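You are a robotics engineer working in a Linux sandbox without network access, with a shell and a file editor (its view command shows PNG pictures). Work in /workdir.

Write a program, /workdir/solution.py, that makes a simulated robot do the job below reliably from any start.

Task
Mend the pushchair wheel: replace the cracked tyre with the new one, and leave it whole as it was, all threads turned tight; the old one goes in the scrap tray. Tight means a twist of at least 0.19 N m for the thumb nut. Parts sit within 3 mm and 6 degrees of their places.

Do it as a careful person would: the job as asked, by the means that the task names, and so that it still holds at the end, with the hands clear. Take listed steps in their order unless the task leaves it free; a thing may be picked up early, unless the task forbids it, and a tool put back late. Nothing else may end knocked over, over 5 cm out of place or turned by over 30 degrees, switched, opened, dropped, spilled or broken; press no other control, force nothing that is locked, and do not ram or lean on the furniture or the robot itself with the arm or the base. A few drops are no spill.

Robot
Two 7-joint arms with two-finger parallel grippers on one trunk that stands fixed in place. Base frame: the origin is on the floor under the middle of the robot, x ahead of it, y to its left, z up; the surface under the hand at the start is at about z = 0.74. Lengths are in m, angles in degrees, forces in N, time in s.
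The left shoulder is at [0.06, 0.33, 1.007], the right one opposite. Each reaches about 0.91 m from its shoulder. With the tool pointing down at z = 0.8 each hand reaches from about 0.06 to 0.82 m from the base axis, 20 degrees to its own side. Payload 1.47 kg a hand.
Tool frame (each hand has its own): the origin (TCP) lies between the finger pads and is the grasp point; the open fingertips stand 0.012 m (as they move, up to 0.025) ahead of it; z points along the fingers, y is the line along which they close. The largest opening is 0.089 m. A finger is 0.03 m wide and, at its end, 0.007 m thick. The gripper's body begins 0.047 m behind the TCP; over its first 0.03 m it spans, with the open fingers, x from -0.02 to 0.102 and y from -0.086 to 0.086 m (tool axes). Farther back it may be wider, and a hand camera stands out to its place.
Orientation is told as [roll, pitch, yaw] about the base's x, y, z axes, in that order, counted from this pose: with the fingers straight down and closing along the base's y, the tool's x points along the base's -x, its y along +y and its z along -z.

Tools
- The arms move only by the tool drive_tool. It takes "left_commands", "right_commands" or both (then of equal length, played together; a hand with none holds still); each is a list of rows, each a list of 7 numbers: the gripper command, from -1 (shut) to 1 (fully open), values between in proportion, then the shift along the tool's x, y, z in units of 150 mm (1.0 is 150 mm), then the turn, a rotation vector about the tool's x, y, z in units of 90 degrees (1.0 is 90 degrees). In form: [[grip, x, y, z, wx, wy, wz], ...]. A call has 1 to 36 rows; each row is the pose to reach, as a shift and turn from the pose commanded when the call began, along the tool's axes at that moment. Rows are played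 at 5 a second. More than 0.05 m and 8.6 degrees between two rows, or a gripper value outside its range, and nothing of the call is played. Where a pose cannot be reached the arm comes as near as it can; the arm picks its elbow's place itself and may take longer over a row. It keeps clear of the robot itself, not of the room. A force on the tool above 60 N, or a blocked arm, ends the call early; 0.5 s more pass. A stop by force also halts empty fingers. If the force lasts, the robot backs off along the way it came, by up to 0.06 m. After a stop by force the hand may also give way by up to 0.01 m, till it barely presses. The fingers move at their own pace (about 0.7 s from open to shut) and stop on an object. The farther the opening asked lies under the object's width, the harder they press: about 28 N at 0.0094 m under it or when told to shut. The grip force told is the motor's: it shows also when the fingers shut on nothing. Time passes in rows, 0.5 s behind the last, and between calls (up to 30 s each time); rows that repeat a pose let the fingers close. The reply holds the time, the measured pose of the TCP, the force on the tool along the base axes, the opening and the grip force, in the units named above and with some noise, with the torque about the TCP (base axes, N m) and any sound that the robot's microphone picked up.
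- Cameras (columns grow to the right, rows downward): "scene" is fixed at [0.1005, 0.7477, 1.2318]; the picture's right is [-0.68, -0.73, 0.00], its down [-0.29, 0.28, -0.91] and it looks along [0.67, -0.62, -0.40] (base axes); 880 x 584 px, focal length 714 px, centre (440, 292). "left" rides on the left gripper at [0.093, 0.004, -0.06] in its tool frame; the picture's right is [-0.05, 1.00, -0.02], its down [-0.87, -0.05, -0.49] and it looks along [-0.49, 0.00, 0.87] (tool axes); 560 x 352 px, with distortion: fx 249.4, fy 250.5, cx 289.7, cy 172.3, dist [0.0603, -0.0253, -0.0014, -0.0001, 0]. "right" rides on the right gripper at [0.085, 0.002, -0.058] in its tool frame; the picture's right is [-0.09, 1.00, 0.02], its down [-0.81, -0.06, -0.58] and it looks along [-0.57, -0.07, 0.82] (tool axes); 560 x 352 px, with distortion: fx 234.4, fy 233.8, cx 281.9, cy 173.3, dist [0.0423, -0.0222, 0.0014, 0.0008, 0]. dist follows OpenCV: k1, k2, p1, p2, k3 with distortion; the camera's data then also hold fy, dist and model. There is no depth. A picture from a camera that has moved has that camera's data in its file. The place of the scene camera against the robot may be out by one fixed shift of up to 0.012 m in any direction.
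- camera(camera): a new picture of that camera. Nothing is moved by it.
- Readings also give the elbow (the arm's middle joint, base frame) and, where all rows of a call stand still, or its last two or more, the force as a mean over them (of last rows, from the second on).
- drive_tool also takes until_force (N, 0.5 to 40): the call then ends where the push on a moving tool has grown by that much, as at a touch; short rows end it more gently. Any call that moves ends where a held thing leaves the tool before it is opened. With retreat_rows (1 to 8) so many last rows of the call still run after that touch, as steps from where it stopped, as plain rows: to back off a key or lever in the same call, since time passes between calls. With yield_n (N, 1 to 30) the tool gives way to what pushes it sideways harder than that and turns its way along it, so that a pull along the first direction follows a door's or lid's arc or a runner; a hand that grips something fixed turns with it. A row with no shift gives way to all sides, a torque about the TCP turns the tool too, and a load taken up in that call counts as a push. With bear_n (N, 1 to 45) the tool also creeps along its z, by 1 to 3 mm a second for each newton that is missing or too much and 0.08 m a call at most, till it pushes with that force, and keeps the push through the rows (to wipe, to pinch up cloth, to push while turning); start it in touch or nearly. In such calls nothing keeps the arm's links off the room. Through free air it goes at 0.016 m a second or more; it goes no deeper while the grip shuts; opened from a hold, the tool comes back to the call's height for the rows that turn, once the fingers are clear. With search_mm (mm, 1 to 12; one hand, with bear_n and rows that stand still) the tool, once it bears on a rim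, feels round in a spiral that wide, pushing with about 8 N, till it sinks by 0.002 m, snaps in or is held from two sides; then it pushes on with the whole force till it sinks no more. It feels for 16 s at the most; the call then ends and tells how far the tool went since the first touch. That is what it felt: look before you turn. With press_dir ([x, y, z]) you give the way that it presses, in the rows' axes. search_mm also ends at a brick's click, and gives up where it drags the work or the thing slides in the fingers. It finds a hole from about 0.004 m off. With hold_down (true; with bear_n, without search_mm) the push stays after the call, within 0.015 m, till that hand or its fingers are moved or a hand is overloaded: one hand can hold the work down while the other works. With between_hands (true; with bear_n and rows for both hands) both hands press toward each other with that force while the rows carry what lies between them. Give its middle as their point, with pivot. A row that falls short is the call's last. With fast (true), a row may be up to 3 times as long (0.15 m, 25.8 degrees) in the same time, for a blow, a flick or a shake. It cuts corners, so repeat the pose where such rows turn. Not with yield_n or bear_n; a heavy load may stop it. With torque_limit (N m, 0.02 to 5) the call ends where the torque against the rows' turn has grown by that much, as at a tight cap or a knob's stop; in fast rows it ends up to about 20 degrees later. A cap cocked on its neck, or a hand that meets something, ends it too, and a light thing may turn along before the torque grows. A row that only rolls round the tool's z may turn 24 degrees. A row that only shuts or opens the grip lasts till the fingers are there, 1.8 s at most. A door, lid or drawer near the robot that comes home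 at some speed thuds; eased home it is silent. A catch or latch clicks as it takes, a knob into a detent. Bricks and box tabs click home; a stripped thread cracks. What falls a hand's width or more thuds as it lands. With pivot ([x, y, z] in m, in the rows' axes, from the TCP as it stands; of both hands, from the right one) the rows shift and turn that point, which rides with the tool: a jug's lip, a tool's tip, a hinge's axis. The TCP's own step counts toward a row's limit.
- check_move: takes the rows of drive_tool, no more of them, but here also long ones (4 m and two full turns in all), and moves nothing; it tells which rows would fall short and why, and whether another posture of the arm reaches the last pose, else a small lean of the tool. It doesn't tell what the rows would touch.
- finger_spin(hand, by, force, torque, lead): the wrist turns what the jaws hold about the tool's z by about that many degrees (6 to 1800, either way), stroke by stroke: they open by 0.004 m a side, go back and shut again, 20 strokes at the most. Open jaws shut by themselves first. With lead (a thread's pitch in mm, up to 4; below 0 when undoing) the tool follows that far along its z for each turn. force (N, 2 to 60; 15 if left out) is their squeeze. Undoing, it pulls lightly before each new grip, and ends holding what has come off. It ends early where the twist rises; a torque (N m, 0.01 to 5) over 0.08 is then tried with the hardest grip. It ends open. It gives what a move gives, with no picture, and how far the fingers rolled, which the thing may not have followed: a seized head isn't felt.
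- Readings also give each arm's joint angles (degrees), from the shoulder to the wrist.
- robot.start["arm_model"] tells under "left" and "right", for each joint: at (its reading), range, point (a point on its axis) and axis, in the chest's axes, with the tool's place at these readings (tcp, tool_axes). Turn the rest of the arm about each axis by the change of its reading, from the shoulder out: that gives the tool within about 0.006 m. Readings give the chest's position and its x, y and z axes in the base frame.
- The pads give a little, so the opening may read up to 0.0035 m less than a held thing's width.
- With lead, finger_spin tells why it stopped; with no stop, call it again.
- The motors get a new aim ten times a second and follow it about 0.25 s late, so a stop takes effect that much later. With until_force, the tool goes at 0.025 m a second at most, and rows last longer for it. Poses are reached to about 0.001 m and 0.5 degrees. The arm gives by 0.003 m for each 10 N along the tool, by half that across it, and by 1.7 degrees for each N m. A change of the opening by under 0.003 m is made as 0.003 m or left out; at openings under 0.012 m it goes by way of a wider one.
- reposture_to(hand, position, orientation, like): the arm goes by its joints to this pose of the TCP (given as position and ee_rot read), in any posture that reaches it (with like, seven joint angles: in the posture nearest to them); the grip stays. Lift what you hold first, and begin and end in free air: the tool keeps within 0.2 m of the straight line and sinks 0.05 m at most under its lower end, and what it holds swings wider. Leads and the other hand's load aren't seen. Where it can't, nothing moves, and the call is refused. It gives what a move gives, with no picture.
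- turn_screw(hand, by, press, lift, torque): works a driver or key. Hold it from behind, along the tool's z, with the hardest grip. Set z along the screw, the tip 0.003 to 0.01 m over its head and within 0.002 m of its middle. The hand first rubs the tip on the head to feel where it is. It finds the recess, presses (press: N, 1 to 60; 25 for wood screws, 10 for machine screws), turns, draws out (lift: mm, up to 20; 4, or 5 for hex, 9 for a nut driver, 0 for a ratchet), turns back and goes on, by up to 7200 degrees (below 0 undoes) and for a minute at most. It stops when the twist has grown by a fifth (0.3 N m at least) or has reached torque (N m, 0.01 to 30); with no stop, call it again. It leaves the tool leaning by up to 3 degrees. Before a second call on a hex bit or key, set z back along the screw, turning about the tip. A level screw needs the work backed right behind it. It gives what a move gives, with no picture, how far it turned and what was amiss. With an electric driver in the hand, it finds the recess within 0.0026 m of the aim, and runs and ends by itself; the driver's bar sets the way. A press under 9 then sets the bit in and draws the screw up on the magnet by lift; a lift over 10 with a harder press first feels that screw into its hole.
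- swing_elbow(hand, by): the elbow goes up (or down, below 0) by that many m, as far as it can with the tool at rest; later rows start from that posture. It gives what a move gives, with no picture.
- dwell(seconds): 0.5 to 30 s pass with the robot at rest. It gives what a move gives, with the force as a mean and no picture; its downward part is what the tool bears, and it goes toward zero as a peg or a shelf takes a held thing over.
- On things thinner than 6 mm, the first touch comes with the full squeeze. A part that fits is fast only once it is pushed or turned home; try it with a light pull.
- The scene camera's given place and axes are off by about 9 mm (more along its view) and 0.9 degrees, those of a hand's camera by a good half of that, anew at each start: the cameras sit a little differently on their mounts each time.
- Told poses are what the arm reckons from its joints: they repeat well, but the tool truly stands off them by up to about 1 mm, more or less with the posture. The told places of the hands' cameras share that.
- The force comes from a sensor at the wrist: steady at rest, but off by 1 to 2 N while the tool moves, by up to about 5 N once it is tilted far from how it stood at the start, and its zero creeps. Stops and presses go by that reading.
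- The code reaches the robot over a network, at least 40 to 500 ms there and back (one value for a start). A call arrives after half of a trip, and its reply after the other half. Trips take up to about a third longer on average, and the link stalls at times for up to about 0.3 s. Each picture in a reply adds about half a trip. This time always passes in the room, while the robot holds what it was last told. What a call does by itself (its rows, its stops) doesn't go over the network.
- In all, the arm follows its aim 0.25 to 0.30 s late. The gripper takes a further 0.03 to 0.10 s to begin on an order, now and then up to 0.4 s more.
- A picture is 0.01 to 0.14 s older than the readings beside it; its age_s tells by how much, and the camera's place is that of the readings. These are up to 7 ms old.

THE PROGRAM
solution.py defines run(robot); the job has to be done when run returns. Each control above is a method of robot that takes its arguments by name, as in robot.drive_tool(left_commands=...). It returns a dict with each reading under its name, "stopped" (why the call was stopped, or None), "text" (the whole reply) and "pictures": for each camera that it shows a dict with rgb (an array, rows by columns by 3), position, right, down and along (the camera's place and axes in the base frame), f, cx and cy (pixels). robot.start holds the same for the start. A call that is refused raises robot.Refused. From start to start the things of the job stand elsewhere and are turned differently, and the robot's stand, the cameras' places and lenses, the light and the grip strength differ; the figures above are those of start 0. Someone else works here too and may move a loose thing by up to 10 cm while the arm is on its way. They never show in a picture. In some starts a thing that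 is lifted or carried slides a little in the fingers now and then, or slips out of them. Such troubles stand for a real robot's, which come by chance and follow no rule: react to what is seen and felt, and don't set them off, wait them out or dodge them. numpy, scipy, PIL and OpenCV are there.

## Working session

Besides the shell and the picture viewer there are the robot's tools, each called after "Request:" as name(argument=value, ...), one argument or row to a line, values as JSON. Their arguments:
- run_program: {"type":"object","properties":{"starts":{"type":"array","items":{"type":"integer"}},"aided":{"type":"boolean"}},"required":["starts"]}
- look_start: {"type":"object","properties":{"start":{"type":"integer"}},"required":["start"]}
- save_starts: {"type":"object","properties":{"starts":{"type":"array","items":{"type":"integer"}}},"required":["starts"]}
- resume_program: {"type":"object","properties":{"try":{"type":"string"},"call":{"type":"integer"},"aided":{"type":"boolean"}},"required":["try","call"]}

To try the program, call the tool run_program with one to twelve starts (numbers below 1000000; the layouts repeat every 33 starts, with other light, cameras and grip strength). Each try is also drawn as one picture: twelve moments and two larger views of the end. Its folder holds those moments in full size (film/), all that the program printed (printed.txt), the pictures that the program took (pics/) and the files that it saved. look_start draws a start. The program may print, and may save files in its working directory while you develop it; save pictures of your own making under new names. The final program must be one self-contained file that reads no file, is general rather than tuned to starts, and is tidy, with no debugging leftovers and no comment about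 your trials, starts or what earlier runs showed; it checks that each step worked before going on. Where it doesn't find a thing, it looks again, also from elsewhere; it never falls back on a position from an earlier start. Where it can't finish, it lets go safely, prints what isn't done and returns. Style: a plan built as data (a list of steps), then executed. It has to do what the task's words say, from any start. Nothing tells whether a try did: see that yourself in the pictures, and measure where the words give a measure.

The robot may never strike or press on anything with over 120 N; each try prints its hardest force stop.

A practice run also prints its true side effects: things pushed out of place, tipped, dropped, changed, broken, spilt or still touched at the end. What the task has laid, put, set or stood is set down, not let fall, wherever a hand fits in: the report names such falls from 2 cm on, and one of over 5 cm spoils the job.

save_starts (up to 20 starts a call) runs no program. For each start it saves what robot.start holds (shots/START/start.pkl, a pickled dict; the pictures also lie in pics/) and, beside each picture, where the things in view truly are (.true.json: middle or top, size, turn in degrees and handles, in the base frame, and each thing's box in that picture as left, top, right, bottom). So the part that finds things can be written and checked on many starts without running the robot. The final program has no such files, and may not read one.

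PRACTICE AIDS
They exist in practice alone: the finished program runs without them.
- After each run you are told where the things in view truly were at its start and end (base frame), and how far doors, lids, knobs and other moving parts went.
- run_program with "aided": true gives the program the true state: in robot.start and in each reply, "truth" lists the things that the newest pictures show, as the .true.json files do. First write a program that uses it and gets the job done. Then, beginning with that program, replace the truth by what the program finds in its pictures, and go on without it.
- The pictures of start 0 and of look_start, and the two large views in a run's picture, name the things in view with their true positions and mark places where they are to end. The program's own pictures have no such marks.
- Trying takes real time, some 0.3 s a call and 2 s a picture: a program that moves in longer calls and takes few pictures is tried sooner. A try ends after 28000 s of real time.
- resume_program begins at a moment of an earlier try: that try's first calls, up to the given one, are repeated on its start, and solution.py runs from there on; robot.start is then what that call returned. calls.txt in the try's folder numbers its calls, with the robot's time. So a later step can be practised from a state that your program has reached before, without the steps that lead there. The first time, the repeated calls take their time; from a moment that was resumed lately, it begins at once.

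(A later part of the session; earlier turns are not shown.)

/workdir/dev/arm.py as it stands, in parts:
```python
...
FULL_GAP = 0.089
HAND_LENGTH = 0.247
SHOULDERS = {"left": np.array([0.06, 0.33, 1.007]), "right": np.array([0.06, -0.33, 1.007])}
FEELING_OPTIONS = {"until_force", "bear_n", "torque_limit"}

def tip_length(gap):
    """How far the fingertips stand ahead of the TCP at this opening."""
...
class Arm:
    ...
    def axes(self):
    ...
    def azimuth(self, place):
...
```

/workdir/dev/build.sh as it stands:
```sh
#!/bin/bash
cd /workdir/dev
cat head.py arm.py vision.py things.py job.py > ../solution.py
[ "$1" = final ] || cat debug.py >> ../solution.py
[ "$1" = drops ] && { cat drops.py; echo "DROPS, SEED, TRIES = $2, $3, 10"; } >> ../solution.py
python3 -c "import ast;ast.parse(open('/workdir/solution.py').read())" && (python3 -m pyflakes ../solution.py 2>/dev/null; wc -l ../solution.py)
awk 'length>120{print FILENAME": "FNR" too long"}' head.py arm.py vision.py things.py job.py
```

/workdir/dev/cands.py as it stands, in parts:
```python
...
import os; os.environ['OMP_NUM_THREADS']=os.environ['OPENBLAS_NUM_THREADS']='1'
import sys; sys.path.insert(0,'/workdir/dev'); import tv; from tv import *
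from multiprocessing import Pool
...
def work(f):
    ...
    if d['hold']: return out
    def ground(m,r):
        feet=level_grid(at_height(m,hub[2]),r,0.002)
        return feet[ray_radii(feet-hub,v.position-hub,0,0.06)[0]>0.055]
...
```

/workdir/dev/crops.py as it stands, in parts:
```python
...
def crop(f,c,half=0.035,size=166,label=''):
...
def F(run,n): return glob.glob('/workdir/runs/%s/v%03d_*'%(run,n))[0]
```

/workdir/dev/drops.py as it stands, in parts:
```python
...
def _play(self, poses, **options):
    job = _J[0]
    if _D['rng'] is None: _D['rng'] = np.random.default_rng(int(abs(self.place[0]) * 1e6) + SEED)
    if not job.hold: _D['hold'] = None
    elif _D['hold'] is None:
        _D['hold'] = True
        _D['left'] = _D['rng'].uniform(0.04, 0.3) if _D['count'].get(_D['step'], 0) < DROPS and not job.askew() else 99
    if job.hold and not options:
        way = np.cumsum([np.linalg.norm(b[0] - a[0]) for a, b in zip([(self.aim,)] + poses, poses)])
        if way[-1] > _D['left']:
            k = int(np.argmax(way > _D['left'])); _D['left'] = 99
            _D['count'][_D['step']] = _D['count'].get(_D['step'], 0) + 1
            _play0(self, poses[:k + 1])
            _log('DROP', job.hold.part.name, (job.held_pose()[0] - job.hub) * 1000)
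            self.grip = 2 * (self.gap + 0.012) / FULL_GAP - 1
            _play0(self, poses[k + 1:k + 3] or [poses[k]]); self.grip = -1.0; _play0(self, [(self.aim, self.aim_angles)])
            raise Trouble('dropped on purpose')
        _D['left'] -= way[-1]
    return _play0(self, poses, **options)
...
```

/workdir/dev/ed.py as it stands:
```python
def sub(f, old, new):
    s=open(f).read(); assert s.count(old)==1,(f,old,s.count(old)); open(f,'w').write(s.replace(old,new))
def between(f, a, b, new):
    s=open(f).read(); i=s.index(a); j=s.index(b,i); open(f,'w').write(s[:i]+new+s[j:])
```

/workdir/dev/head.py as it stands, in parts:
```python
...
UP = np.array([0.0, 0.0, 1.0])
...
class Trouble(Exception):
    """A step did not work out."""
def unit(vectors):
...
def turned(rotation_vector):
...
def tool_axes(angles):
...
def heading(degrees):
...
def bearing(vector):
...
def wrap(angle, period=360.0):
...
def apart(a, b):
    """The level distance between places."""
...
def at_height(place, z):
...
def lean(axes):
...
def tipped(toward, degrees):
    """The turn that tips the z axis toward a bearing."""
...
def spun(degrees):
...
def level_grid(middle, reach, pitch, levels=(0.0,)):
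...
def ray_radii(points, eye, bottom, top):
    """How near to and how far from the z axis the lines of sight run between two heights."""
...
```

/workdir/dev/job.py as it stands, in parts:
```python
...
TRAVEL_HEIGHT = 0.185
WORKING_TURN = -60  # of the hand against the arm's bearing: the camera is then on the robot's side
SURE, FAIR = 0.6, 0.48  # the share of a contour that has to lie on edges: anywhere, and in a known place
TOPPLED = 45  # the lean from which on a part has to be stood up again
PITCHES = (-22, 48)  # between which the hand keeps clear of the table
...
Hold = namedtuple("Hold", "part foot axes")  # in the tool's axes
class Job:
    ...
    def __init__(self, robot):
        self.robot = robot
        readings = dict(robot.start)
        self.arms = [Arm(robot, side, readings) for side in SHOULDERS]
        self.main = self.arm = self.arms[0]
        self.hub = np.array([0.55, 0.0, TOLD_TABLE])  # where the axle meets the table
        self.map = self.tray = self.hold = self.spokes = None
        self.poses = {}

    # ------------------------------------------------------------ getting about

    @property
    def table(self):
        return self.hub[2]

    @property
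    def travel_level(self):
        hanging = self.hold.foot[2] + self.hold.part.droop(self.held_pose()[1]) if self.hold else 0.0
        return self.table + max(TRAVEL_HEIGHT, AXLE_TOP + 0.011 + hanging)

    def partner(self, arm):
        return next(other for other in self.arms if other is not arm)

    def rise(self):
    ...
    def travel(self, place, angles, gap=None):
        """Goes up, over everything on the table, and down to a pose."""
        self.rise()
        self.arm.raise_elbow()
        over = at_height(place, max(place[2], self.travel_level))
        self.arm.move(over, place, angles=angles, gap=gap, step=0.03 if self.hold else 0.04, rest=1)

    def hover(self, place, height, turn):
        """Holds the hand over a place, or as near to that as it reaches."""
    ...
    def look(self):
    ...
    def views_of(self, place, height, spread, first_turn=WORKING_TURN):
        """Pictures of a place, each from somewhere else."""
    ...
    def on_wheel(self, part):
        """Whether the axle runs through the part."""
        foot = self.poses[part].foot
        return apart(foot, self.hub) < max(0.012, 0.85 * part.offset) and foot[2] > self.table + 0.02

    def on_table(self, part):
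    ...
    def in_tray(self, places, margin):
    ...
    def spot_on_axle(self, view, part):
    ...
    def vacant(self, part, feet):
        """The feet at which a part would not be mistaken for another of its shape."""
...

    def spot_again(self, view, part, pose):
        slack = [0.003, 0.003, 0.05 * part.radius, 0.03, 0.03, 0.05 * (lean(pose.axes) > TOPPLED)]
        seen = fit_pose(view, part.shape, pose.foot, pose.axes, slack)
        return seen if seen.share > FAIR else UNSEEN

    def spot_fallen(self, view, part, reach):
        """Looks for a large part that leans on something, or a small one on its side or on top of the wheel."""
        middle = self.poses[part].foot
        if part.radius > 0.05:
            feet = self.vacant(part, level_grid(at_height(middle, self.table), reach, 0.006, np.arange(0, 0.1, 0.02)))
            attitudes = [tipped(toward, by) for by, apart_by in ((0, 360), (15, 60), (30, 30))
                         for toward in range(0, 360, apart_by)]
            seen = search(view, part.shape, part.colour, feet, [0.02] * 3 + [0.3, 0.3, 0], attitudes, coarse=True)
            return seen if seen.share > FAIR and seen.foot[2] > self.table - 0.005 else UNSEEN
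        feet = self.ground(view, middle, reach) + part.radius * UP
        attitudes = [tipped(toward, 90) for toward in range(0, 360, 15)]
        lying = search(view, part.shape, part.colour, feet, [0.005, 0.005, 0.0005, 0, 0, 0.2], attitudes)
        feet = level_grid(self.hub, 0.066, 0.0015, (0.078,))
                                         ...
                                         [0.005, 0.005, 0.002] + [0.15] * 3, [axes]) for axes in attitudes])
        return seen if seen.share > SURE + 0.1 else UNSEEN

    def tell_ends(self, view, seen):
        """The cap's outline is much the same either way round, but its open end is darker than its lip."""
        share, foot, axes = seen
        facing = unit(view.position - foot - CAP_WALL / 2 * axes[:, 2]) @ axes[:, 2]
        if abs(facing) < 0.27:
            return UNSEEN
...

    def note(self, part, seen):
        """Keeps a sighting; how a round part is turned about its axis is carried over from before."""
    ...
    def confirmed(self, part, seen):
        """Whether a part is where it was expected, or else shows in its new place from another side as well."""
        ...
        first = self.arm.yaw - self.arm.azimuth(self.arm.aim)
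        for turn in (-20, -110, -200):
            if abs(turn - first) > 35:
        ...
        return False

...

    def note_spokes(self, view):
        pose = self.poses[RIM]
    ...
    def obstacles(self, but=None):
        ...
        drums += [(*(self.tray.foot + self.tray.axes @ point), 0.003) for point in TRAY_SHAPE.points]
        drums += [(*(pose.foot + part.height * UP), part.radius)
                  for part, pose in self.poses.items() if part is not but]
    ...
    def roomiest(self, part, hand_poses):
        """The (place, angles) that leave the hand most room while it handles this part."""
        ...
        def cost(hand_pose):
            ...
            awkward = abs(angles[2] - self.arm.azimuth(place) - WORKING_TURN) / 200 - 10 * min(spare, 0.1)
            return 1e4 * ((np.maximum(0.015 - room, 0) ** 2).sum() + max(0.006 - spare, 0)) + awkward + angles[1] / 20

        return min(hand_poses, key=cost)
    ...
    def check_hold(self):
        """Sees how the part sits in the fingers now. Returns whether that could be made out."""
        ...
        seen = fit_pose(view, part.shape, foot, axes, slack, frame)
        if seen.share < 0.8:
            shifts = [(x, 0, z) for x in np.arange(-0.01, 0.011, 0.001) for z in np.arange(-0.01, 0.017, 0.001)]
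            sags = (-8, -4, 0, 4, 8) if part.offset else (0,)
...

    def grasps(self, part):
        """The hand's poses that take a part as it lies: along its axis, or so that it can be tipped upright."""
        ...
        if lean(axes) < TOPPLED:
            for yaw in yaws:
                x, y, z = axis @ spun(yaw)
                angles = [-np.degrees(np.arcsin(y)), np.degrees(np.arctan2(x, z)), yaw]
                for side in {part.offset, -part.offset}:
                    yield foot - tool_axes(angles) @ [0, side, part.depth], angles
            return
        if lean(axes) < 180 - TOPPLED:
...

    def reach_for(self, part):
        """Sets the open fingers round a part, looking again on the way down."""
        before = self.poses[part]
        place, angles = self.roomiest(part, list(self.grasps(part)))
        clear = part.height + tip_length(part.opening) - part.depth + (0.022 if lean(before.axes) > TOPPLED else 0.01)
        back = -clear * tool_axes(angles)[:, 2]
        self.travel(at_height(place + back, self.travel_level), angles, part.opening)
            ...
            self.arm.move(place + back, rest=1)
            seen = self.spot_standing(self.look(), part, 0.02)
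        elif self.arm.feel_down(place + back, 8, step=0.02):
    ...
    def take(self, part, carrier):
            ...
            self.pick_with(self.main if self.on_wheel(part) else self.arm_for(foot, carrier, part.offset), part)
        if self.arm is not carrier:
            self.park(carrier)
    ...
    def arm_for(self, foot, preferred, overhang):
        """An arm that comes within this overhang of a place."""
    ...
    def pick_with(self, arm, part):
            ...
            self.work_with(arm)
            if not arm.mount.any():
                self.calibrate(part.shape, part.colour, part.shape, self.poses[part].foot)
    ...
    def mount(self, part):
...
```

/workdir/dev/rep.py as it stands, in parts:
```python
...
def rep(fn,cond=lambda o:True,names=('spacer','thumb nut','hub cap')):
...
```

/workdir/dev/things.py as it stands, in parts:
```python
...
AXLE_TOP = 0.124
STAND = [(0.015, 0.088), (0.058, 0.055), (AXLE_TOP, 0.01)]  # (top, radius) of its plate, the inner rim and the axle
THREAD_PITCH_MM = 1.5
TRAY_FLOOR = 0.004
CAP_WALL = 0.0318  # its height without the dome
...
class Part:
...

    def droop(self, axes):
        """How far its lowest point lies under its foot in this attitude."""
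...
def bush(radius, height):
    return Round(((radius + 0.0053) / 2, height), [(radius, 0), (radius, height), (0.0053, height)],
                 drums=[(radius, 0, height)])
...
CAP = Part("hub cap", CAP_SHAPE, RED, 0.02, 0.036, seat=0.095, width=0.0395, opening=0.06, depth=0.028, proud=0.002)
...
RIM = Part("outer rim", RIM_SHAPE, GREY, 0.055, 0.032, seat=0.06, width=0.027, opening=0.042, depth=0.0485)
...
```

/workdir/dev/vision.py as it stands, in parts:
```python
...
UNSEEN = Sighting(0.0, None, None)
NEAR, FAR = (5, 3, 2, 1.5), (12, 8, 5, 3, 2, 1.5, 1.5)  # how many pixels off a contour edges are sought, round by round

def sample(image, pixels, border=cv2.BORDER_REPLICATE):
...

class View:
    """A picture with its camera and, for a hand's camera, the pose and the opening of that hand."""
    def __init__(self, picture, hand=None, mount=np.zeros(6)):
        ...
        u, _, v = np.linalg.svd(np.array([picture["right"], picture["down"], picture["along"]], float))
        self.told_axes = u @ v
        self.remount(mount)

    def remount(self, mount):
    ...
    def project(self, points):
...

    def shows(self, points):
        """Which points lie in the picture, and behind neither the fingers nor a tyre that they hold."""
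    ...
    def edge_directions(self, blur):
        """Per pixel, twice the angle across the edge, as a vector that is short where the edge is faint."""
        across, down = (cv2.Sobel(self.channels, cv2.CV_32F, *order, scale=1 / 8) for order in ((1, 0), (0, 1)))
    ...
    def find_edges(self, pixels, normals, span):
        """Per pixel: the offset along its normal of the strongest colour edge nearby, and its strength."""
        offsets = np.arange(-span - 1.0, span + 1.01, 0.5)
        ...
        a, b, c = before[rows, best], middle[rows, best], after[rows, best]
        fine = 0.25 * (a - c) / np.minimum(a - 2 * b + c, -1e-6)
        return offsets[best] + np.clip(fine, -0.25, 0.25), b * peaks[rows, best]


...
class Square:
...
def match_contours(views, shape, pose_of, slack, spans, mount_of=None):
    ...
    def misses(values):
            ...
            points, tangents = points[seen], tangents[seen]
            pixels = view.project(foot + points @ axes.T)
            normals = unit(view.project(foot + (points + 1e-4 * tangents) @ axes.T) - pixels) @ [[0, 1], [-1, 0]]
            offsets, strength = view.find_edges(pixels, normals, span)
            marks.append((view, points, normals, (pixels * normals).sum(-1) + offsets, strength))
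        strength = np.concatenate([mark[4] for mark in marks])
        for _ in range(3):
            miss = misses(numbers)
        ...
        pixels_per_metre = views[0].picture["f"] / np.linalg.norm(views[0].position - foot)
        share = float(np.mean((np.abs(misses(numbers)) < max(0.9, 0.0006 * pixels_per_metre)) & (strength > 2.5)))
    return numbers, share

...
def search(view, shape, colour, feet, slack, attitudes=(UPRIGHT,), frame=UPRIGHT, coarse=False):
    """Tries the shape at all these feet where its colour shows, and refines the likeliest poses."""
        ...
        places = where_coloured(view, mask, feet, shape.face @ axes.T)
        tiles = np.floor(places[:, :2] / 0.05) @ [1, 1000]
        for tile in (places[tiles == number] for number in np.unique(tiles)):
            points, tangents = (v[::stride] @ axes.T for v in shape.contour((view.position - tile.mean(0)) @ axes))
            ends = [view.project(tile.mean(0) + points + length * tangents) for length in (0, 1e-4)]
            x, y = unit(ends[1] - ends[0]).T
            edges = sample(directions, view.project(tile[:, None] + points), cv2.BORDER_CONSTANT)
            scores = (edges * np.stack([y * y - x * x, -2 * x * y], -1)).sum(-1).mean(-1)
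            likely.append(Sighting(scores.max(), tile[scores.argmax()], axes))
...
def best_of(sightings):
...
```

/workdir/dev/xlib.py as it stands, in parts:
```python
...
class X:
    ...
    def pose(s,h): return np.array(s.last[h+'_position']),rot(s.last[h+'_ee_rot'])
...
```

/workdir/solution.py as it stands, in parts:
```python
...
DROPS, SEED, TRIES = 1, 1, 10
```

```bash
cd /workdir; c() { sed 's/array//g; s/  */ /g; s/; the commanded pose is now the measured one//' | grep -v 'swing\|lift the hand' | cut -c1-200; }; grep -B12 -A1 "TROUBLE.*force on the tool" runs/020_start17/log.txt | c; echo; grep -B6 -m1 "TROUBLE.*left the tool" runs/020_start15/log.txt | c;  echo; grep -B6 -m1 "TROUBLE.*left the tool" runs/020_start20/log.txt | c; echo; grep -B7 -m1 "TROUBLE.*slide on" runs/020_start15/log.txt | c; echo; grep -B4 -m1 "TROUBLE.*come to rest" runs/020_start12/log.txt | c
```

```text
[ 584] roomiest cracked tyre [ -33.1 -161.2 71.3] [ 6.1 -12.8 -247.4]
[ 598] feel False rel [-0.2 0.4 -0.3] h 87.5 F [ 0. -0.2 -0.3] gap 40.0
[ 598] v073 spot_again cracked tyre True 0.76 [ 21.6 -157.6 19.7] lean 13.5 err [ 0.2 -0.2 0.5] tilt 14 yaw -110.0 
[ 600] v074 between cracked tyre 0.75
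[ 605] v075 hold cracked tyre True 0.66/0.73 [ 0.3 -57.8 46.6] lean [0. 0.4] gap 20.9 err [-0.3 -0.7 0.2] tilt 14 yaw -110.0
[ 613] v076 tray True 0.95 [ 15.1 -223.8 0. ] [-0.3 -0.1]
[ 613] roomiest cracked tyre [ -37.8 -200.5 50.6] [ 0. -0.4 -259.1]
[ 621] v077 hold cracked tyre True 0.75/0.75 [ 0.7 -57.5 45.1] lean [1.9 0.5] gap 20.0 err [-1.6 0. 0.9] tilt 2 yaw -124.0
[ 621] v078 tray True 0.95 [ 14.8 -224.9 0. ] [-0.5 -1.2]
[ 625] v079 tray False
[ 625] v080 hold cracked tyre True 0.69/0.69 [ 0.8 -57.6 44.9] lean [2. 0.6] gap 20.0 err [-1.4 0.1 0.8] tilt 1 yaw -124.0
[ 631] feel True rel [ 0.1 0.1 13.9] h 52.9 F [ 0.4 -0.5 0.1] gap 20.0
[ 632] TROUBLE the left arm did not arrive: stopped in row 1 (left hand): the force on the tool passed its limit at 60 N (the readings are from after the stop) ['scrap', 'set_down', 'release']

[ 738] == fit the outer rim
[ 740] v096 spot_standing outer rim True 0.76 [-133. -94.7 -0. ] lean 0.0 err [-132.9 -94. -136.2] tilt 0 yaw -85.0 
[ 740] roomiest outer rim [-133. -94.7 48.5] [ -0. 0. -70.]
[ 744] v097 spot_standing outer rim True 0.63 [-132.5 -94.1 -0.2] lean 0.0 err [-132.4 -93.3 -136.3] tilt 0 yaw -85.0 
[ 747] v098 between outer rim 0.54
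[ 750] TROUBLE the left arm did not arrive: stopped in row 5 (left hand): the held thing left the tool ['mount', 'take', 'pick_with', 'pick', 'rise']

[ 500] v048 spot_fallen outer rim True 0.81 [-126.5 -62. 15.5] lean 19.1 err [-0.3 -0.5 0. ] tilt 18 yaw -111.0 
[ 504] v049 spot_again outer rim True 0.86 [-126.5 -61.4 16. ] lean 19.0 err [-0.3 -0. 0.5] tilt 18 yaw -111.0 
[ 504] roomiest outer rim [-127.3 -46.2 61.3] [ -17.7 -7.2 -351.4]
[ 522] feel False rel [-0.7 -0.4 -0.4] h 77.8 F [-0.3 -0.1 0.4] gap 42.8
[ 522] v050 spot_again outer rim True 0.88 [-126.3 -61.7 14.3] lean 18.1 err [-0.3 -0.6 -1. ] tilt 18 yaw -111.0 
[ 525] v051 between outer rim 0.82
[ 528] TROUBLE the left arm did not arrive: stopped in row 5 (left hand): the held thing left the tool ['set_aside', 'take', 'pick_with', 'pick', 'rise']

[ 786] v106 between outer rim 0.61
[ 792] v107 hold outer rim True 0.69/0.71 [-0.9 0.1 48. ] lean [ 0.2 -2.9] gap 26.0 err [0.7 1.2 0.3] tilt 180 yaw -33.0
[ 792] roomiest outer rim [ 0.1 -1.5 108. ] [ 0.2 2.9 -59.9]
[ 795] v108 hold outer rim True 0.68/0.68 [-0.7 0. 47.9] lean [ 0.2 -3.7] gap 26.0 err [ 0.6 0.6 -0.3] tilt 177 yaw -28.0
[ 797] v109 hold outer rim True 0.74/0.74 [-1.1 0.1 47.9] lean [ 0.4 -3.6] gap 26.0 err [-0.1 1.2 -0.1] tilt 176 yaw -28.0
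[ 804] feel True rel [ 0.5 -0.5 48.1] h 151.0 F [-0.7 -0.1 0.5] gap 26.0
[ 810] drive_tool ['bear_n', 'search_mm'] ['the left tool went since the first touch: [-0.0011, 0.0008, -0.0001]', 'stopped in row 3 (left hand): it sank and bears again, or is held from two sides'] p
[ 810] TROUBLE the outer rim did not slide on ['mount', 'put_on']

[ 670] roomiest outer rim [-191.8 97.4 48.3] [ 0.2 0. -60. ]
[ 673] v079 hold outer rim True 0.86/0.86 [-0.5 0.1 48.8] lean [ 0.2 -0.1] gap 26.0 err [ 0.8 -0.1 -0.4] tilt 0 yaw -85.0
[ 675] v080 hold outer rim True 0.86/0.86 [-0.3 -0. 49.3] lean [ 0.3 -0.2] gap 26.0 err [-0.4 0.6 -0.2] tilt 0 yaw -85.0
[ 679] feel True rel [ 0.3 0.6 32. ] h 69.3 F [0.5 0.6 0.6] gap 26.0
[ 679] TROUBLE the outer rim did not come to rest where it should ['set_aside', 'park', 'set_down']
```

```bash
cd /workdir; python3 dev/pm.py /tmp/m.png 2 0.9 runs/020_start17/v080* runs/020_start17/v081*; dev/lg 020_start17 " 632\]" 8 200; grep -n " 63[0-4]\.. s" runs/020_start17/calls.txt
```

```text
[ 632] TROUBLE the left arm did not arrive: stopped in row 1 (left hand): the force on the tool passed its limit at 60 N (the readings are from after the stop) ['scrap', 'set_down', 'release']
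[ 632] == lift the hand clear
[ 635] == put the cracked tyre in the scrap tray
[ 636] swing
[ 644] v081 tray True 0.93 [ 15.6 -223.9 0. ] [0.2 0.7]
[ 646] v082 spot_standing cracked tyre True 0.97 [ 15.9 -223.1 3.7] lean 0.0 err [-0.4 -0.4 -0.1] tilt 0 yaw -124.0 
[ 646] == fit the new tyre
[ 650] v083 spot_standing new tyre True 0.82 [ 2.3 212.3 -0.4] lean 0.0 err [-0. 0. -0.2] tilt 0 yaw -25.0 
242:242 631.3 s drive_tool
243:243 632.3 s drive_tool
244:244 633.4 s drive_tool
```

View /tmp/m.png

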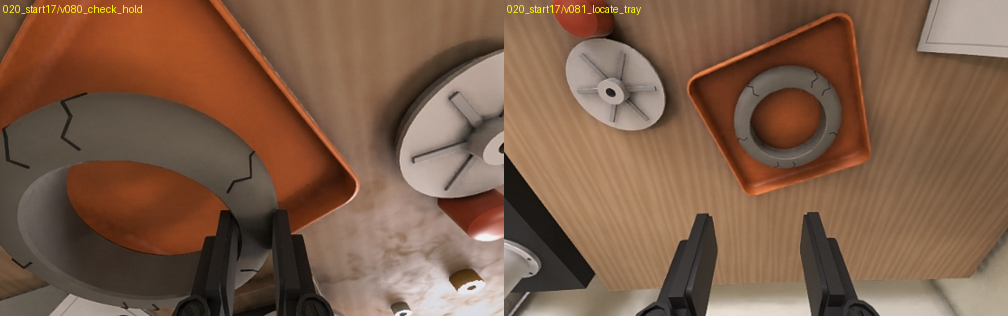

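```bash
cd /workdir/dev
cat > /tmp/e.py <<'E'
import sys; sys.path.insert(0,'/workdir/dev')
from ed import *
J='job.py'; V='vision.py'
sub(V,'''        self.told_axes = u @ v
''','''        self.told_axes = u @ v
        self.directions = self.edge_directions(0.8)
''')
sub(V,'''        """Per pixel: the offset along its normal of the strongest colour edge nearby, and its strength."""''','''        """Per pixel, of the strongest colour edge along its normal: how far off, how strong, how well in line."""''')
sub(V,'''        fine = 0.25 * (a - c) / np.minimum(a - 2 * b + c, -1e-6)
        return offsets[best] + np.clip(fine, -0.25, 0.25), b * peaks[rows, best]
''','''        found = offsets[best] + np.clip(0.25 * (a - c) / np.minimum(a - 2 * b + c, -1e-6), -0.25, 0.25)
        in_line = (unit(sample(self.directions, pixels + found[:, None] * normals)) * doubled(normals)).sum(-1)
        return found, b * peaks[rows, best], in_line
''')
sub(V,'''class View:''','''def doubled(directions):
    """Unit vectors at twice the angles, so that opposite directions become the same."""
    x, y = directions.T
    return np.stack([x * x - y * y, 2 * x * y], -1)


class View:''')
sub(V,'"""Per pixel, twice the angle across the edge, as a vector that is short where the edge is faint."""','"""Per pixel, the doubled direction across the edge, short where the edge is faint."""')
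sub(V,'''    def shows(self, points):''','''    def normals(self, points, tangents):
        return unit(self.project(points + 1e-4 * tangents) - self.project(points)) @ [[0, 1], [-1, 0]]

    def facing(self, feet, axes):
        """How squarely things in this attitude show their top (1) or their underside (-1)."""
        return unit(self.position - feet) @ axes[:, 2]

    def shows(self, points):''')
sub(V,'''            pixels = view.project(foot + points @ axes.T)
            normals = unit(view.project(foot + (points + 1e-4 * tangents) @ axes.T) - pixels) @ [[0, 1], [-1, 0]]
            offsets, strength = view.find_edges(pixels, normals, span)
            marks.append((view, points, normals, (pixels * normals).sum(-1) + offsets, strength))
        strength = np.concatenate([mark[4] for mark in marks])
''','''            pixels = view.project(foot + points @ axes.T)
            normals = view.normals(foot + points @ axes.T, tangents @ axes.T)
            offsets, *quality = view.find_edges(pixels, normals, span)
            marks.append((view, points, normals, (pixels * normals).sum(-1) + offsets, quality))
        strength, in_line = np.hstack([quality for *_, quality in marks])
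''')
sub(V,'''        share = float(np.mean((np.abs(misses(numbers)) < max(0.9, 0.0006 * pixels_per_metre)) & (strength > 2.5)))
''','''        close = np.abs(misses(numbers)) < max(0.9, 0.0006 * pixels_per_metre)
        share = float(np.mean(close & (strength > 1.5) & (in_line > 0.3)))
''')
sub(V,'''            ends = [view.project(tile.mean(0) + points + length * tangents) for length in (0, 1e-4)]
            x, y = unit(ends[1] - ends[0]).T
''','')
sub(V,"(edges * np.stack([y * y - x * x, -2 * x * y], -1))","(edges * doubled(view.normals(tile.mean(0) + points, tangents)))")
sub(V,'''        tiles = np.floor''','''        places = places[np.abs(view.facing(places, axes)) > EDGE_ON]
        tiles = np.floor''')
sub(V,'''NEAR, FAR =''','''EDGE_ON = 0.3  # what faces the camera less than this looks like any pair of lines
NEAR, FAR =''')
sub('things.py','[(radius, 0), (radius, height), (0.0053, height)]','[(r, z) for r in (radius, 0.0053) for z in (0, height)]')
sub(J,'SURE, FAIR = 0.6, 0.48','SURE, FAIR = 0.6, 0.45')
between(J,'    def ground(','    def spot_again','''    def ground(self, view, part, reach):
        """A fine grid on the table and the tray's floor, where the part would show and be large enough."""
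        feet = self.vacant(part, level_grid(at_height(self.poses[part].foot, self.table), reach, 0.002))
        feet = feet[np.linalg.norm(feet - view.position, axis=-1) < 38 * part.radius]
        feet = feet[ray_radii(feet - self.hub, view.position - self.hub, 0.0, 0.06)[0] > 0.055]
        feet[self.in_tray(feet, 0.0), 2] += TRAY_FLOOR
        return feet

    def spot_standing(self, view, part, reach, least=SURE):
        on_table = search(view, part.shape, part.colour, self.ground(view, part, reach), [0.005, 0.005, 0.0003, 0, 0, 0])
        return best_of(seen for seen, bar in ((on_table, least), (self.spot_on_axle(view, part), FAIR))
                       if seen.share > bar)

''')
sub(J,"        middle = self.poses[part].foot\n        if part.radius > 0.05:\n            feet = self.vacant(part, level_grid(at_height(middle, self.table), reach,","        if part.radius > 0.05:\n            middle = at_height(self.poses[part].foot, self.table)\n            feet = self.vacant(part, level_grid(middle, reach,")
sub(J,"self.ground(view, middle, reach) + part","self.ground(view, part, reach) + part")
sub(J,"        return seen if seen.share > SURE + 0.1 else UNSEEN\n\n    def tell_ends","        return seen if seen.share > SURE else UNSEEN\n\n    def tell_ends")
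sub(J,'''        facing = unit(view.position - foot - CAP_WALL / 2 * axes[:, 2]) @ axes[:, 2]
        if abs(facing) < 0.27:''','''        facing = view.facing(foot + CAP_WALL / 2 * axes[:, 2], axes)
        if abs(facing) < EDGE_ON:''')
between(J,'''        for turn in (-20, -110, -200):''','    def note_spokes','''        for turn in (turn for turn in (-20, -110, -200, -290) if abs(turn - first) > 35):
            self.hover(seen.foot - 0.05 * heading(self.arm.azimuth(seen.foot) + turn), 0.225, turn)
            view = self.look()
            again = self.spot_again(view, part, seen)
            if again.share > SURE - 0.02 and abs(view.facing(seen.foot, seen.axes)) > EDGE_ON:
                return apart(again.foot, seen.foot) < 0.002 + part.radius / 10
        return False

    def locate(self, part):
        for nearer, reach in ((0.0, 0.13), (0.0, 0.45), (0.22, 0.45)):
            for view in self.views_of(self.poses[part].foot - [nearer, 0, 0], TRAVEL_HEIGHT, reach / 2):
                for spot in (self.spot_standing, self.spot_fallen):
                    seen = spot(view, part, reach)
                    if seen.share and part is CAP and apart(seen.foot, self.hub) > 0.005:
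                        seen = self.tell_ends(view, seen)
                    if seen.share and self.confirmed(part, seen):
                        self.note(part, seen)
                        return self.note_spokes(view) if part is RIM else None
        raise Trouble(f"the {part.name} is not to be seen")

''')
sub(J,"for nearer, reach in ((0.0, 0.13), (0.0, 0.45), (0.22, 0.45)):\n            for view in self.views_of(self.poses[part].foot - [nearer, 0, 0], TRAVEL_HEIGHT, reach / 2):","for nearer, reach, height in ((0.0, 0.13, TRAVEL_HEIGHT), (0.0, 0.45, 0.23), (0.22, 0.45, 0.23)):\n            for view in self.views_of(self.poses[part].foot - [nearer, 0, 0], height, reach / 2):")
sub(J,"self.spot_standing(self.look(), part, 0.02)","self.spot_standing(self.look(), part, 0.01, FAIR)")
sub(J,"(*(pose.foot + part.height * UP), part.radius)","(*(pose.foot + part.shape.top[1] * UP), part.radius)")
sub('things.py',"(AXLE_TOP, 0.01)]","(AXLE_TOP, 0.012)]")
# vary retries
sub(J,"        self.poses = {}\n","        self.poses = {}\n        self.failed_grasps = []\n")
sub(J,'''            return 1e4 * ((np.maximum(0.015 - room, 0) ** 2).sum() + max(0.006 - spare, 0)) + awkward + angles[1] / 20
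''','''            failures = sum(apart(place, where) < 0.015 and np.abs(wrap(how - angles)).max() < 20
                           for where, how in self.failed_grasps)
            cramped = (np.maximum(0.015 - room, 0) ** 2).sum() + max(0.006 - spare, 0)
            return 1e4 * cramped + 8 * failures + awkward + angles[1] / 20
''')
sub(J,'''list(self.grasps(part)))
''','''list(self.grasps(part)))
        self.failed_grasps.append((place, np.array(angles)))
''')
sub(J,'''        self.rise()
        self.check_hold()
''','''        self.rise()
        self.check_hold()
        self.failed_grasps.clear()
''')
sub(J,'''            for yaw in yaws:
                x, y, z = axis @ spun(yaw)
                angles = [-np.degrees(np.arcsin(y)), np.degrees(np.arctan2(x, z)), yaw]
                for side in {part.offset, -part.offset}:
                    yield foot - tool_axes(angles) @ [0, side, part.depth], angles
''','''            pads = foot + axis * (part.depth - 0.02 - 0.007 * (part.radius > 0.05 and lean(axes) > 10))
            for yaw in yaws:
                x, y, z = tipped(bearing(axis), min(lean(axes), 20) * (axis is not UP))[:, 2] @ spun(yaw)
                angles = [-np.degrees(np.arcsin(y)), np.degrees(np.arctan2(x, z)), yaw]
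                _, across, along = tool_axes(angles).T
                for side in {part.offset, -part.offset}:
                    yield pads - side * unit(across - (across @ axis) * axis) - 0.02 * along, angles
''')
sub(J,'''            foot = self.poses[part].foot
            self.pick_with(self.main if self.on_wheel(part) else self.arm_for(foot, carrier, part.offset), part)
''','''            preferred = carrier if self.on_table(part) else self.main
            self.pick_with(self.arm_for(self.poses[part].foot, preferred, part.offset + self.on_wheel(part)), part)
''')
sub(J,"if not arm.mount.any():","if self.on_table(part) and not arm.mount.any():")
E
python3 /tmp/e.py; ./build.sh
```

```text
1398 ../solution.py
job.py: 130 too long
```

```bash
cd /workdir/dev; cat > /tmp/e.py <<'E'
import sys; sys.path.insert(0,'/workdir/dev')
from ed import *
J='job.py'
between(J,'''            preferred = carrier if''','''        if self.arm is not carrier''','''            arm, foot = carrier if self.on_table(part) else self.main, self.poses[part].foot
            self.pick_with(arm if self.on_wheel(part) else self.arm_for(foot, arm, part.offset), part)
''')
between(J,'    def grasps(','    def reach_for','''    def grasps_from_above(self, part):
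        """The hand's poses that take a part along its axis, or as nearly so as the hand can lean."""
        _, foot, axes = self.poses[part]
        toward, tilt = bearing(axes[:, 2]), lean(axes) if lean(axes) > 4 else 0.0
        axis = tipped(toward, tilt)[:, 2]
        deeper = 0.006 if part.large and tilt > 10 else 0.0
        pads = foot + axis * (part.depth - PAD_DEPTH - deeper)
        for yaw in self.yaws(foot):
            x, y, z = tipped(toward - yaw, min(tilt, 20))[:, 2]
            angles = [-np.degrees(np.arcsin(y)), np.degrees(np.arctan2(x, z)), yaw]
            _, across, along = tool_axes(angles).T
            for side in {part.offset, -part.offset}:
                yield pads - side * unit(across - (across @ axis) * axis) - PAD_DEPTH * along, angles

    def grasps_of_toppled(self, part):
        """The hand's poses that take a toppled part so that pitching the hand tips it toward upright."""
        _, foot, axes = self.poses[part]
        yaws, middle = self.yaws(foot), foot + part.height / 2 * axes[:, 2]
        if lean(axes) < 180 - TOPPLED:
            ends = np.array([180] if part is CAP else [0, 180])
            yaws = yaws.mean() + wrap(bearing(axes[:, 2]) + ends - yaws.mean())
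        for angles in ([0, pitch, yaw] for pitch in (PITCHES[0], 0, 20) for yaw in yaws):
            across, _, along = tool_axes(angles).T
            level = foot[2] - part.droop(axes) + 0.002 + 0.015 * abs(across[2]) - tip_length(part.width) * along[2]
            yield middle + along * (level - middle[2]) / along[2], angles

''')
sub(J,'''        place, angles = self.roomiest(part, list(self.grasps(part)))
''','''        toppled = lean(before.axes) > TOPPLED
        place, angles = self.roomiest(part, list((self.grasps_of_toppled if toppled else self.grasps_from_above)(part)))
''')
sub(J,"(0.022 if lean(before.axes) > TOPPLED else 0.01)","(0.022 if toppled else 0.01)")
sub(J,"if part.radius > 0.05:","if part.large:")
sub('things.py','''    def droop(''','''    @property
    def large(self):
        return self.radius > 0.05

    def droop(''')
sub('arm.py','HAND_LENGTH = 0.247\n','HAND_LENGTH = 0.247\nPAD_DEPTH = 0.02  # ahead of the TCP, where the parts are pinched\n')
sub(J,'''        on_table = search(view, part.shape, part.colour, self.ground(view, part, reach), [0.005, 0.005, 0.0003, 0, 0, 0])
''','''        feet = self.ground(view, part, reach)
        on_table = search(view, part.shape, part.colour, feet, [0.005, 0.005, 0.0003, 0, 0, 0])
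''')
between(J,'''        if seen.share < 0.8:
''','''    def grasps_from_above''','''        shifts = np.array([(x, 0, z) for x in range(-10, 11) for z in range(-10, 17)]) / 1000 @ frame.T
        sags = (-8, -4, 0, 4, 8) if part.offset else (0,)
        turns = np.radians([(sag, swing, 0) for sag in sags for swing in range(-30, 31, 5)]) @ frame.T
        for enough, wider in ((0.8, 1), (FAIR, 2)):
            if seen.share < enough:
                slid = search(view, part.shape, part.colour, foot + wider * shifts, slack, turned(wider * turns) @ axes,
                              frame, coarse=wider > 1)
                seen = slid if slid.share > seen.share + 0.08 else seen
        if seen.share > FAIR:
            self.hold = Hold(part, (seen.foot - self.arm.place) @ frame, frame.T @ seen.axes)
        return seen.share > FAIR

''')
sub('drops.py',"        if way[-1] > _D['left']:\n            k = int(np.argmax(way > _D['left']));","        ok = (way > _D['left']) & np.array([SEED >= 100 or apart(p + tool_axes(a) @ job.hold.foot, job.hub) > job.hold.part.radius + 0.075 for p, a in poses])\n        if ok.any():\n            k = int(np.argmax(ok));")
sub('drops.py',"uniform(0.04, 0.3)","uniform(0.04, 0.2 if 'fit' in _D['step'] and SEED < 100 else 0.33)")
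E
python3 /tmp/e.py; ./build.sh drops 1 2; rm -f ../runs/0{0,10,11,12,13,14,15,17}*/v*.pkl
```

```text
1440 ../solution.py
```

Request:
run_program(
  starts=[22,23,24,26,27,28,9,15],
  aided=true,
)

```text
start 22: the program ran to its end; ended at 1187 s after 439 calls; force stops 0; side effects: none; picture: runs/021_start22/film.png
truly, at the start (base frame, m): new tyre middle [0.524, 0.265, 0.764], turned -76.0 degrees; outer rim middle [0.651, 0.073, 0.825], turned -85.0 degrees; hub cap middle [0.651, 0.073, 0.862], turned -85.0 degrees; cracked tyre middle [0.651, 0.073, 0.808], turned -85.0 degrees; scrap top [0.613, -0.151, 0.753], turned -129.0 degrees; scrap tray middle [0.613, -0.151, 0.763], turned -129.0 degrees
truly, at the end (base frame, m): new tyre middle [0.651, 0.073, 0.808], turned -40.0 degrees; outer rim middle [0.651, 0.073, 0.825], turned -84.0 degrees; hub cap middle [0.651, 0.073, 0.862], turned 57.0 degrees; cracked tyre middle [0.613, -0.152, 0.768], turned -167.0 degrees; scrap top [0.613, -0.151, 0.753], turned -129.0 degrees
The wheel is mended, and the cracked tyre lies in the scrap tray.

start 23: the program ran to its end; ended at 574 s after 192 calls; force stops 0; side effects: none; picture: runs/021_start23/film.png
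truly, at the start (base frame, m): new tyre middle [0.417, 0.393, 0.763], turned 149.0 degrees; outer rim middle [0.61, 0.267, 0.824], turned -82.0 degrees; hub cap middle [0.61, 0.267, 0.861], turned -82.0 degrees; cracked tyre middle [0.61, 0.267, 0.807], turned -82.0 degrees; scrap top [0.736, 0.001, 0.752], turned -52.0 degrees
truly, at the end (base frame, m): inner rim middle [0.61, 0.267, 0.797], turned -82.0 degrees; new tyre middle [0.417, 0.393, 0.763], turned 149.0 degrees; outer rim middle [0.568, 0.113, 0.764], turned -112.0 degrees; axle spacer middle [0.545, 0.24, 0.753], turned -100.0 degrees; thumb nut middle [0.565, 0.42, 0.755], turned 121.0 degrees; hub cap middle [0.456, 0.22, 0.767], turned -12.0 degrees; cracked tyre middle [0.61, 0.267, 0.807], turned -82.0 degrees; scrap top [0.736, 0.001, 0.752], turned -52.0 degrees
Not done: put the cracked tyre in the scrap tray; fit the new tyre; fit the outer rim; fit the spacer; fit the thumb nut and turn it tight; fit the hub cap and press it home; take the hands clear

start 24: the program ran to its end; ended at 1113 s after 440 calls; force stops 10, the hardest at 96 N; side effects: none; picture: runs/021_start24/film.png
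truly, at the start (base frame, m): new tyre middle [0.588, 0.522, 0.763], turned -142.0 degrees; outer rim middle [0.68, 0.298, 0.824], turned -79.0 degrees; hub cap middle [0.68, 0.298, 0.861], turned -79.0 degrees; cracked tyre middle [0.68, 0.298, 0.807], turned -79.0 degrees; scrap top [0.667, 0.066, 0.752], turned -111.0 degrees; scrap tray middle [0.667, 0.066, 0.762], turned -111.0 degrees
truly, at the end (base frame, m): 
Not done: fit the spacer; fit the thumb nut and turn it tight; fit the hub cap and press it home; take the hands clear

start 26: the program ran to its end; ended at 1204 s after 509 calls; force stops 0; side effects: none; picture: runs/021_start26/film.png
truly, at the start (base frame, m): new tyre middle [0.702, -0.42, 0.749], turned -152.0 degrees; outer rim middle [0.675, -0.169, 0.81], turned -88.0 degrees; hub cap middle [0.675, -0.169, 0.847], turned -88.0 degrees; cracked tyre middle [0.675, -0.169, 0.793], turned -88.0 degrees; scrap top [0.598, 0.1, 0.738], turned -89.0 degrees; scrap tray middle [0.598, 0.1, 0.748], turned -89.0 degrees
truly, at the end (base frame, m): new tyre middle [0.675, -0.169, 0.793], turned -141.0 degrees; outer rim middle [0.675, -0.169, 0.81], turned -88.0 degrees; hub cap middle [0.675, -0.169, 0.847], turned -3.0 degrees; cracked tyre middle [0.597, 0.101, 0.753], turned 41.0 degrees; scrap top [0.598, 0.102, 0.738], turned -89.0 degrees
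The wheel is mended, and the cracked tyre lies in the scrap tray.

start 27: the program ran to its end; ended at 1499 s after 529 calls; force stops 0; side effects: none; picture: runs/021_start27/film.png
truly, at the start (base frame, m): new tyre middle [0.657, -0.451, 0.746], turned 45.0 degrees; outer rim middle [0.682, -0.165, 0.807], turned -85.0 degrees; hub cap middle [0.682, -0.165, 0.844], turned -85.0 degrees; cracked tyre middle [0.682, -0.165, 0.79], turned -85.0 degrees; scrap top [0.717, 0.047, 0.735], turned -58.0 degrees; scrap tray middle [0.717, 0.047, 0.745], turned -58.0 degrees
truly, at the end (base frame, m): inner rim middle [0.682, -0.166, 0.78], turned -81.0 degrees; new tyre middle [0.682, -0.165, 0.79], turned 62.0 degrees; outer rim middle [0.682, -0.166, 0.807], turned -86.0 degrees; axle spacer middle [0.681, -0.166, 0.828], turned -96.0 degrees; thumb nut middle [0.682, -0.165, 0.84], turned -56.0 degrees; hub cap middle [0.682, -0.165, 0.844], turned -40.0 degrees; cracked tyre middle [0.723, 0.051, 0.75], turned 129.0 degrees; scrap top [0.723, 0.051, 0.735], turned -58.0 degrees
The wheel is mended, and the cracked tyre lies in the scrap tray.

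start 28: the program ran to its end; ended at 297 s after 111 calls; force stops 0; side effects: wr hubcap is still touched; picture: runs/021_start28/film.png
truly, at the start (base frame, m): inner rim middle [0.637, 0.284, 0.799], turned -77.0 degrees; new tyre middle [0.455, 0.457, 0.765], turned -34.0 degrees; outer rim middle [0.637, 0.284, 0.826], turned -77.0 degrees; hub cap middle [0.637, 0.284, 0.862], turned -77.0 degrees; cracked tyre middle [0.637, 0.284, 0.809], turned -77.0 degrees; scrap top [0.654, 0.004, 0.754], turned -79.0 degrees; scrap tray middle [0.654, 0.004, 0.764], turned -79.0 degrees
truly, at the end (base frame, m): inner rim middle [0.637, 0.284, 0.799], turned -77.0 degrees; new tyre middle [0.455, 0.457, 0.765], turned -34.0 degrees; outer rim middle [0.637, 0.284, 0.826], turned -77.0 degrees; axle spacer middle [0.637, 0.284, 0.847], turned -77.0 degrees; thumb nut middle [0.637, 0.284, 0.859], turned -77.0 degrees; hub cap middle [0.555, 0.158, 0.768], turned 105.0 degrees; cracked tyre middle [0.637, 0.284, 0.809], turned -77.0 degrees; scrap top [0.654, 0.004, 0.754], turned -79.0 degrees; scrap tray middle [0.654, 0.004, 0.764], turned -79.0 degrees; wheel leaflet middle [0.935, 0.235, 0.882], turned -65.0 degrees
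Not done: pull the hub cap off; unscrew the thumb nut; take the spacer off; take the outer rim off; put the cracked tyre in the scrap tray; fit the new tyre; fit the outer rim; fit the spacer; fit the thumb nut and turn it tight; fit the hub cap and press it home; take the hands clear

start 9: the program ran to its end; ended at 3671 s after 1378 calls; force stops 0; side effects: none; picture: runs/021_start9/film.png
truly, at the start (base frame, m): new tyre middle [0.597, 0.356, 0.752], turned -148.0 degrees; outer rim middle [0.622, 0.228, 0.813], turned -85.0 degrees; hub cap middle [0.622, 0.228, 0.85], turned -85.0 degrees; cracked tyre middle [0.622, 0.228, 0.796], turned -85.0 degrees; scrap top [0.688, -0.066, 0.741], turned -98.0 degrees
truly, at the end (base frame, m): 
Not done: take the outer rim off; put the cracked tyre in the scrap tray; fit the new tyre; fit the outer rim; fit the spacer; fit the thumb nut and turn it tight; fit the hub cap and press it home; take the hands clear

start 15: the program ran to its end; ended at 919 s after 336 calls; force stops 4, the hardest at 81 N; side effects: wr tyre old was dropped, not set down; wr rim out was dropped, not set down; wr nut was dropped, not set down; picture: runs/021_start15/film.png
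truly, at the start (base frame, m): new tyre middle [0.592, 0.326, 0.762], turned -85.0 degrees; outer rim middle [0.644, 0.146, 0.823], turned -85.0 degrees; hub cap middle [0.644, 0.146, 0.86], turned -85.0 degrees; cracked tyre middle [0.644, 0.146, 0.806], turned -85.0 degrees; scrap top [0.636, -0.054, 0.751], turned -111.0 degrees; scrap tray middle [0.636, -0.054, 0.761], turned -111.0 degrees
truly, at the end (base frame, m): inner rim middle [0.644, 0.146, 0.796], turned -51.0 degrees; new tyre middle [0.643, 0.146, 0.806], turned -71.0 degrees; outer rim middle [0.644, 0.146, 0.823], turned -49.0 degrees; axle spacer middle [0.559, 0.135, 0.752], turned 122.0 degrees; thumb nut middle [0.495, 0.213, 0.754], turned 53.0 degrees; hub cap middle [0.406, 0.125, 0.765], turned -115.0 degrees; cracked tyre middle [0.67, -0.035, 0.766], turned -80.0 degrees; scrap top [0.639, -0.05, 0.751], turned -110.0 degrees
Not done: fit the spacer; fit the thumb nut and turn it tight; fit the hub cap and press it home; take the hands clear
```

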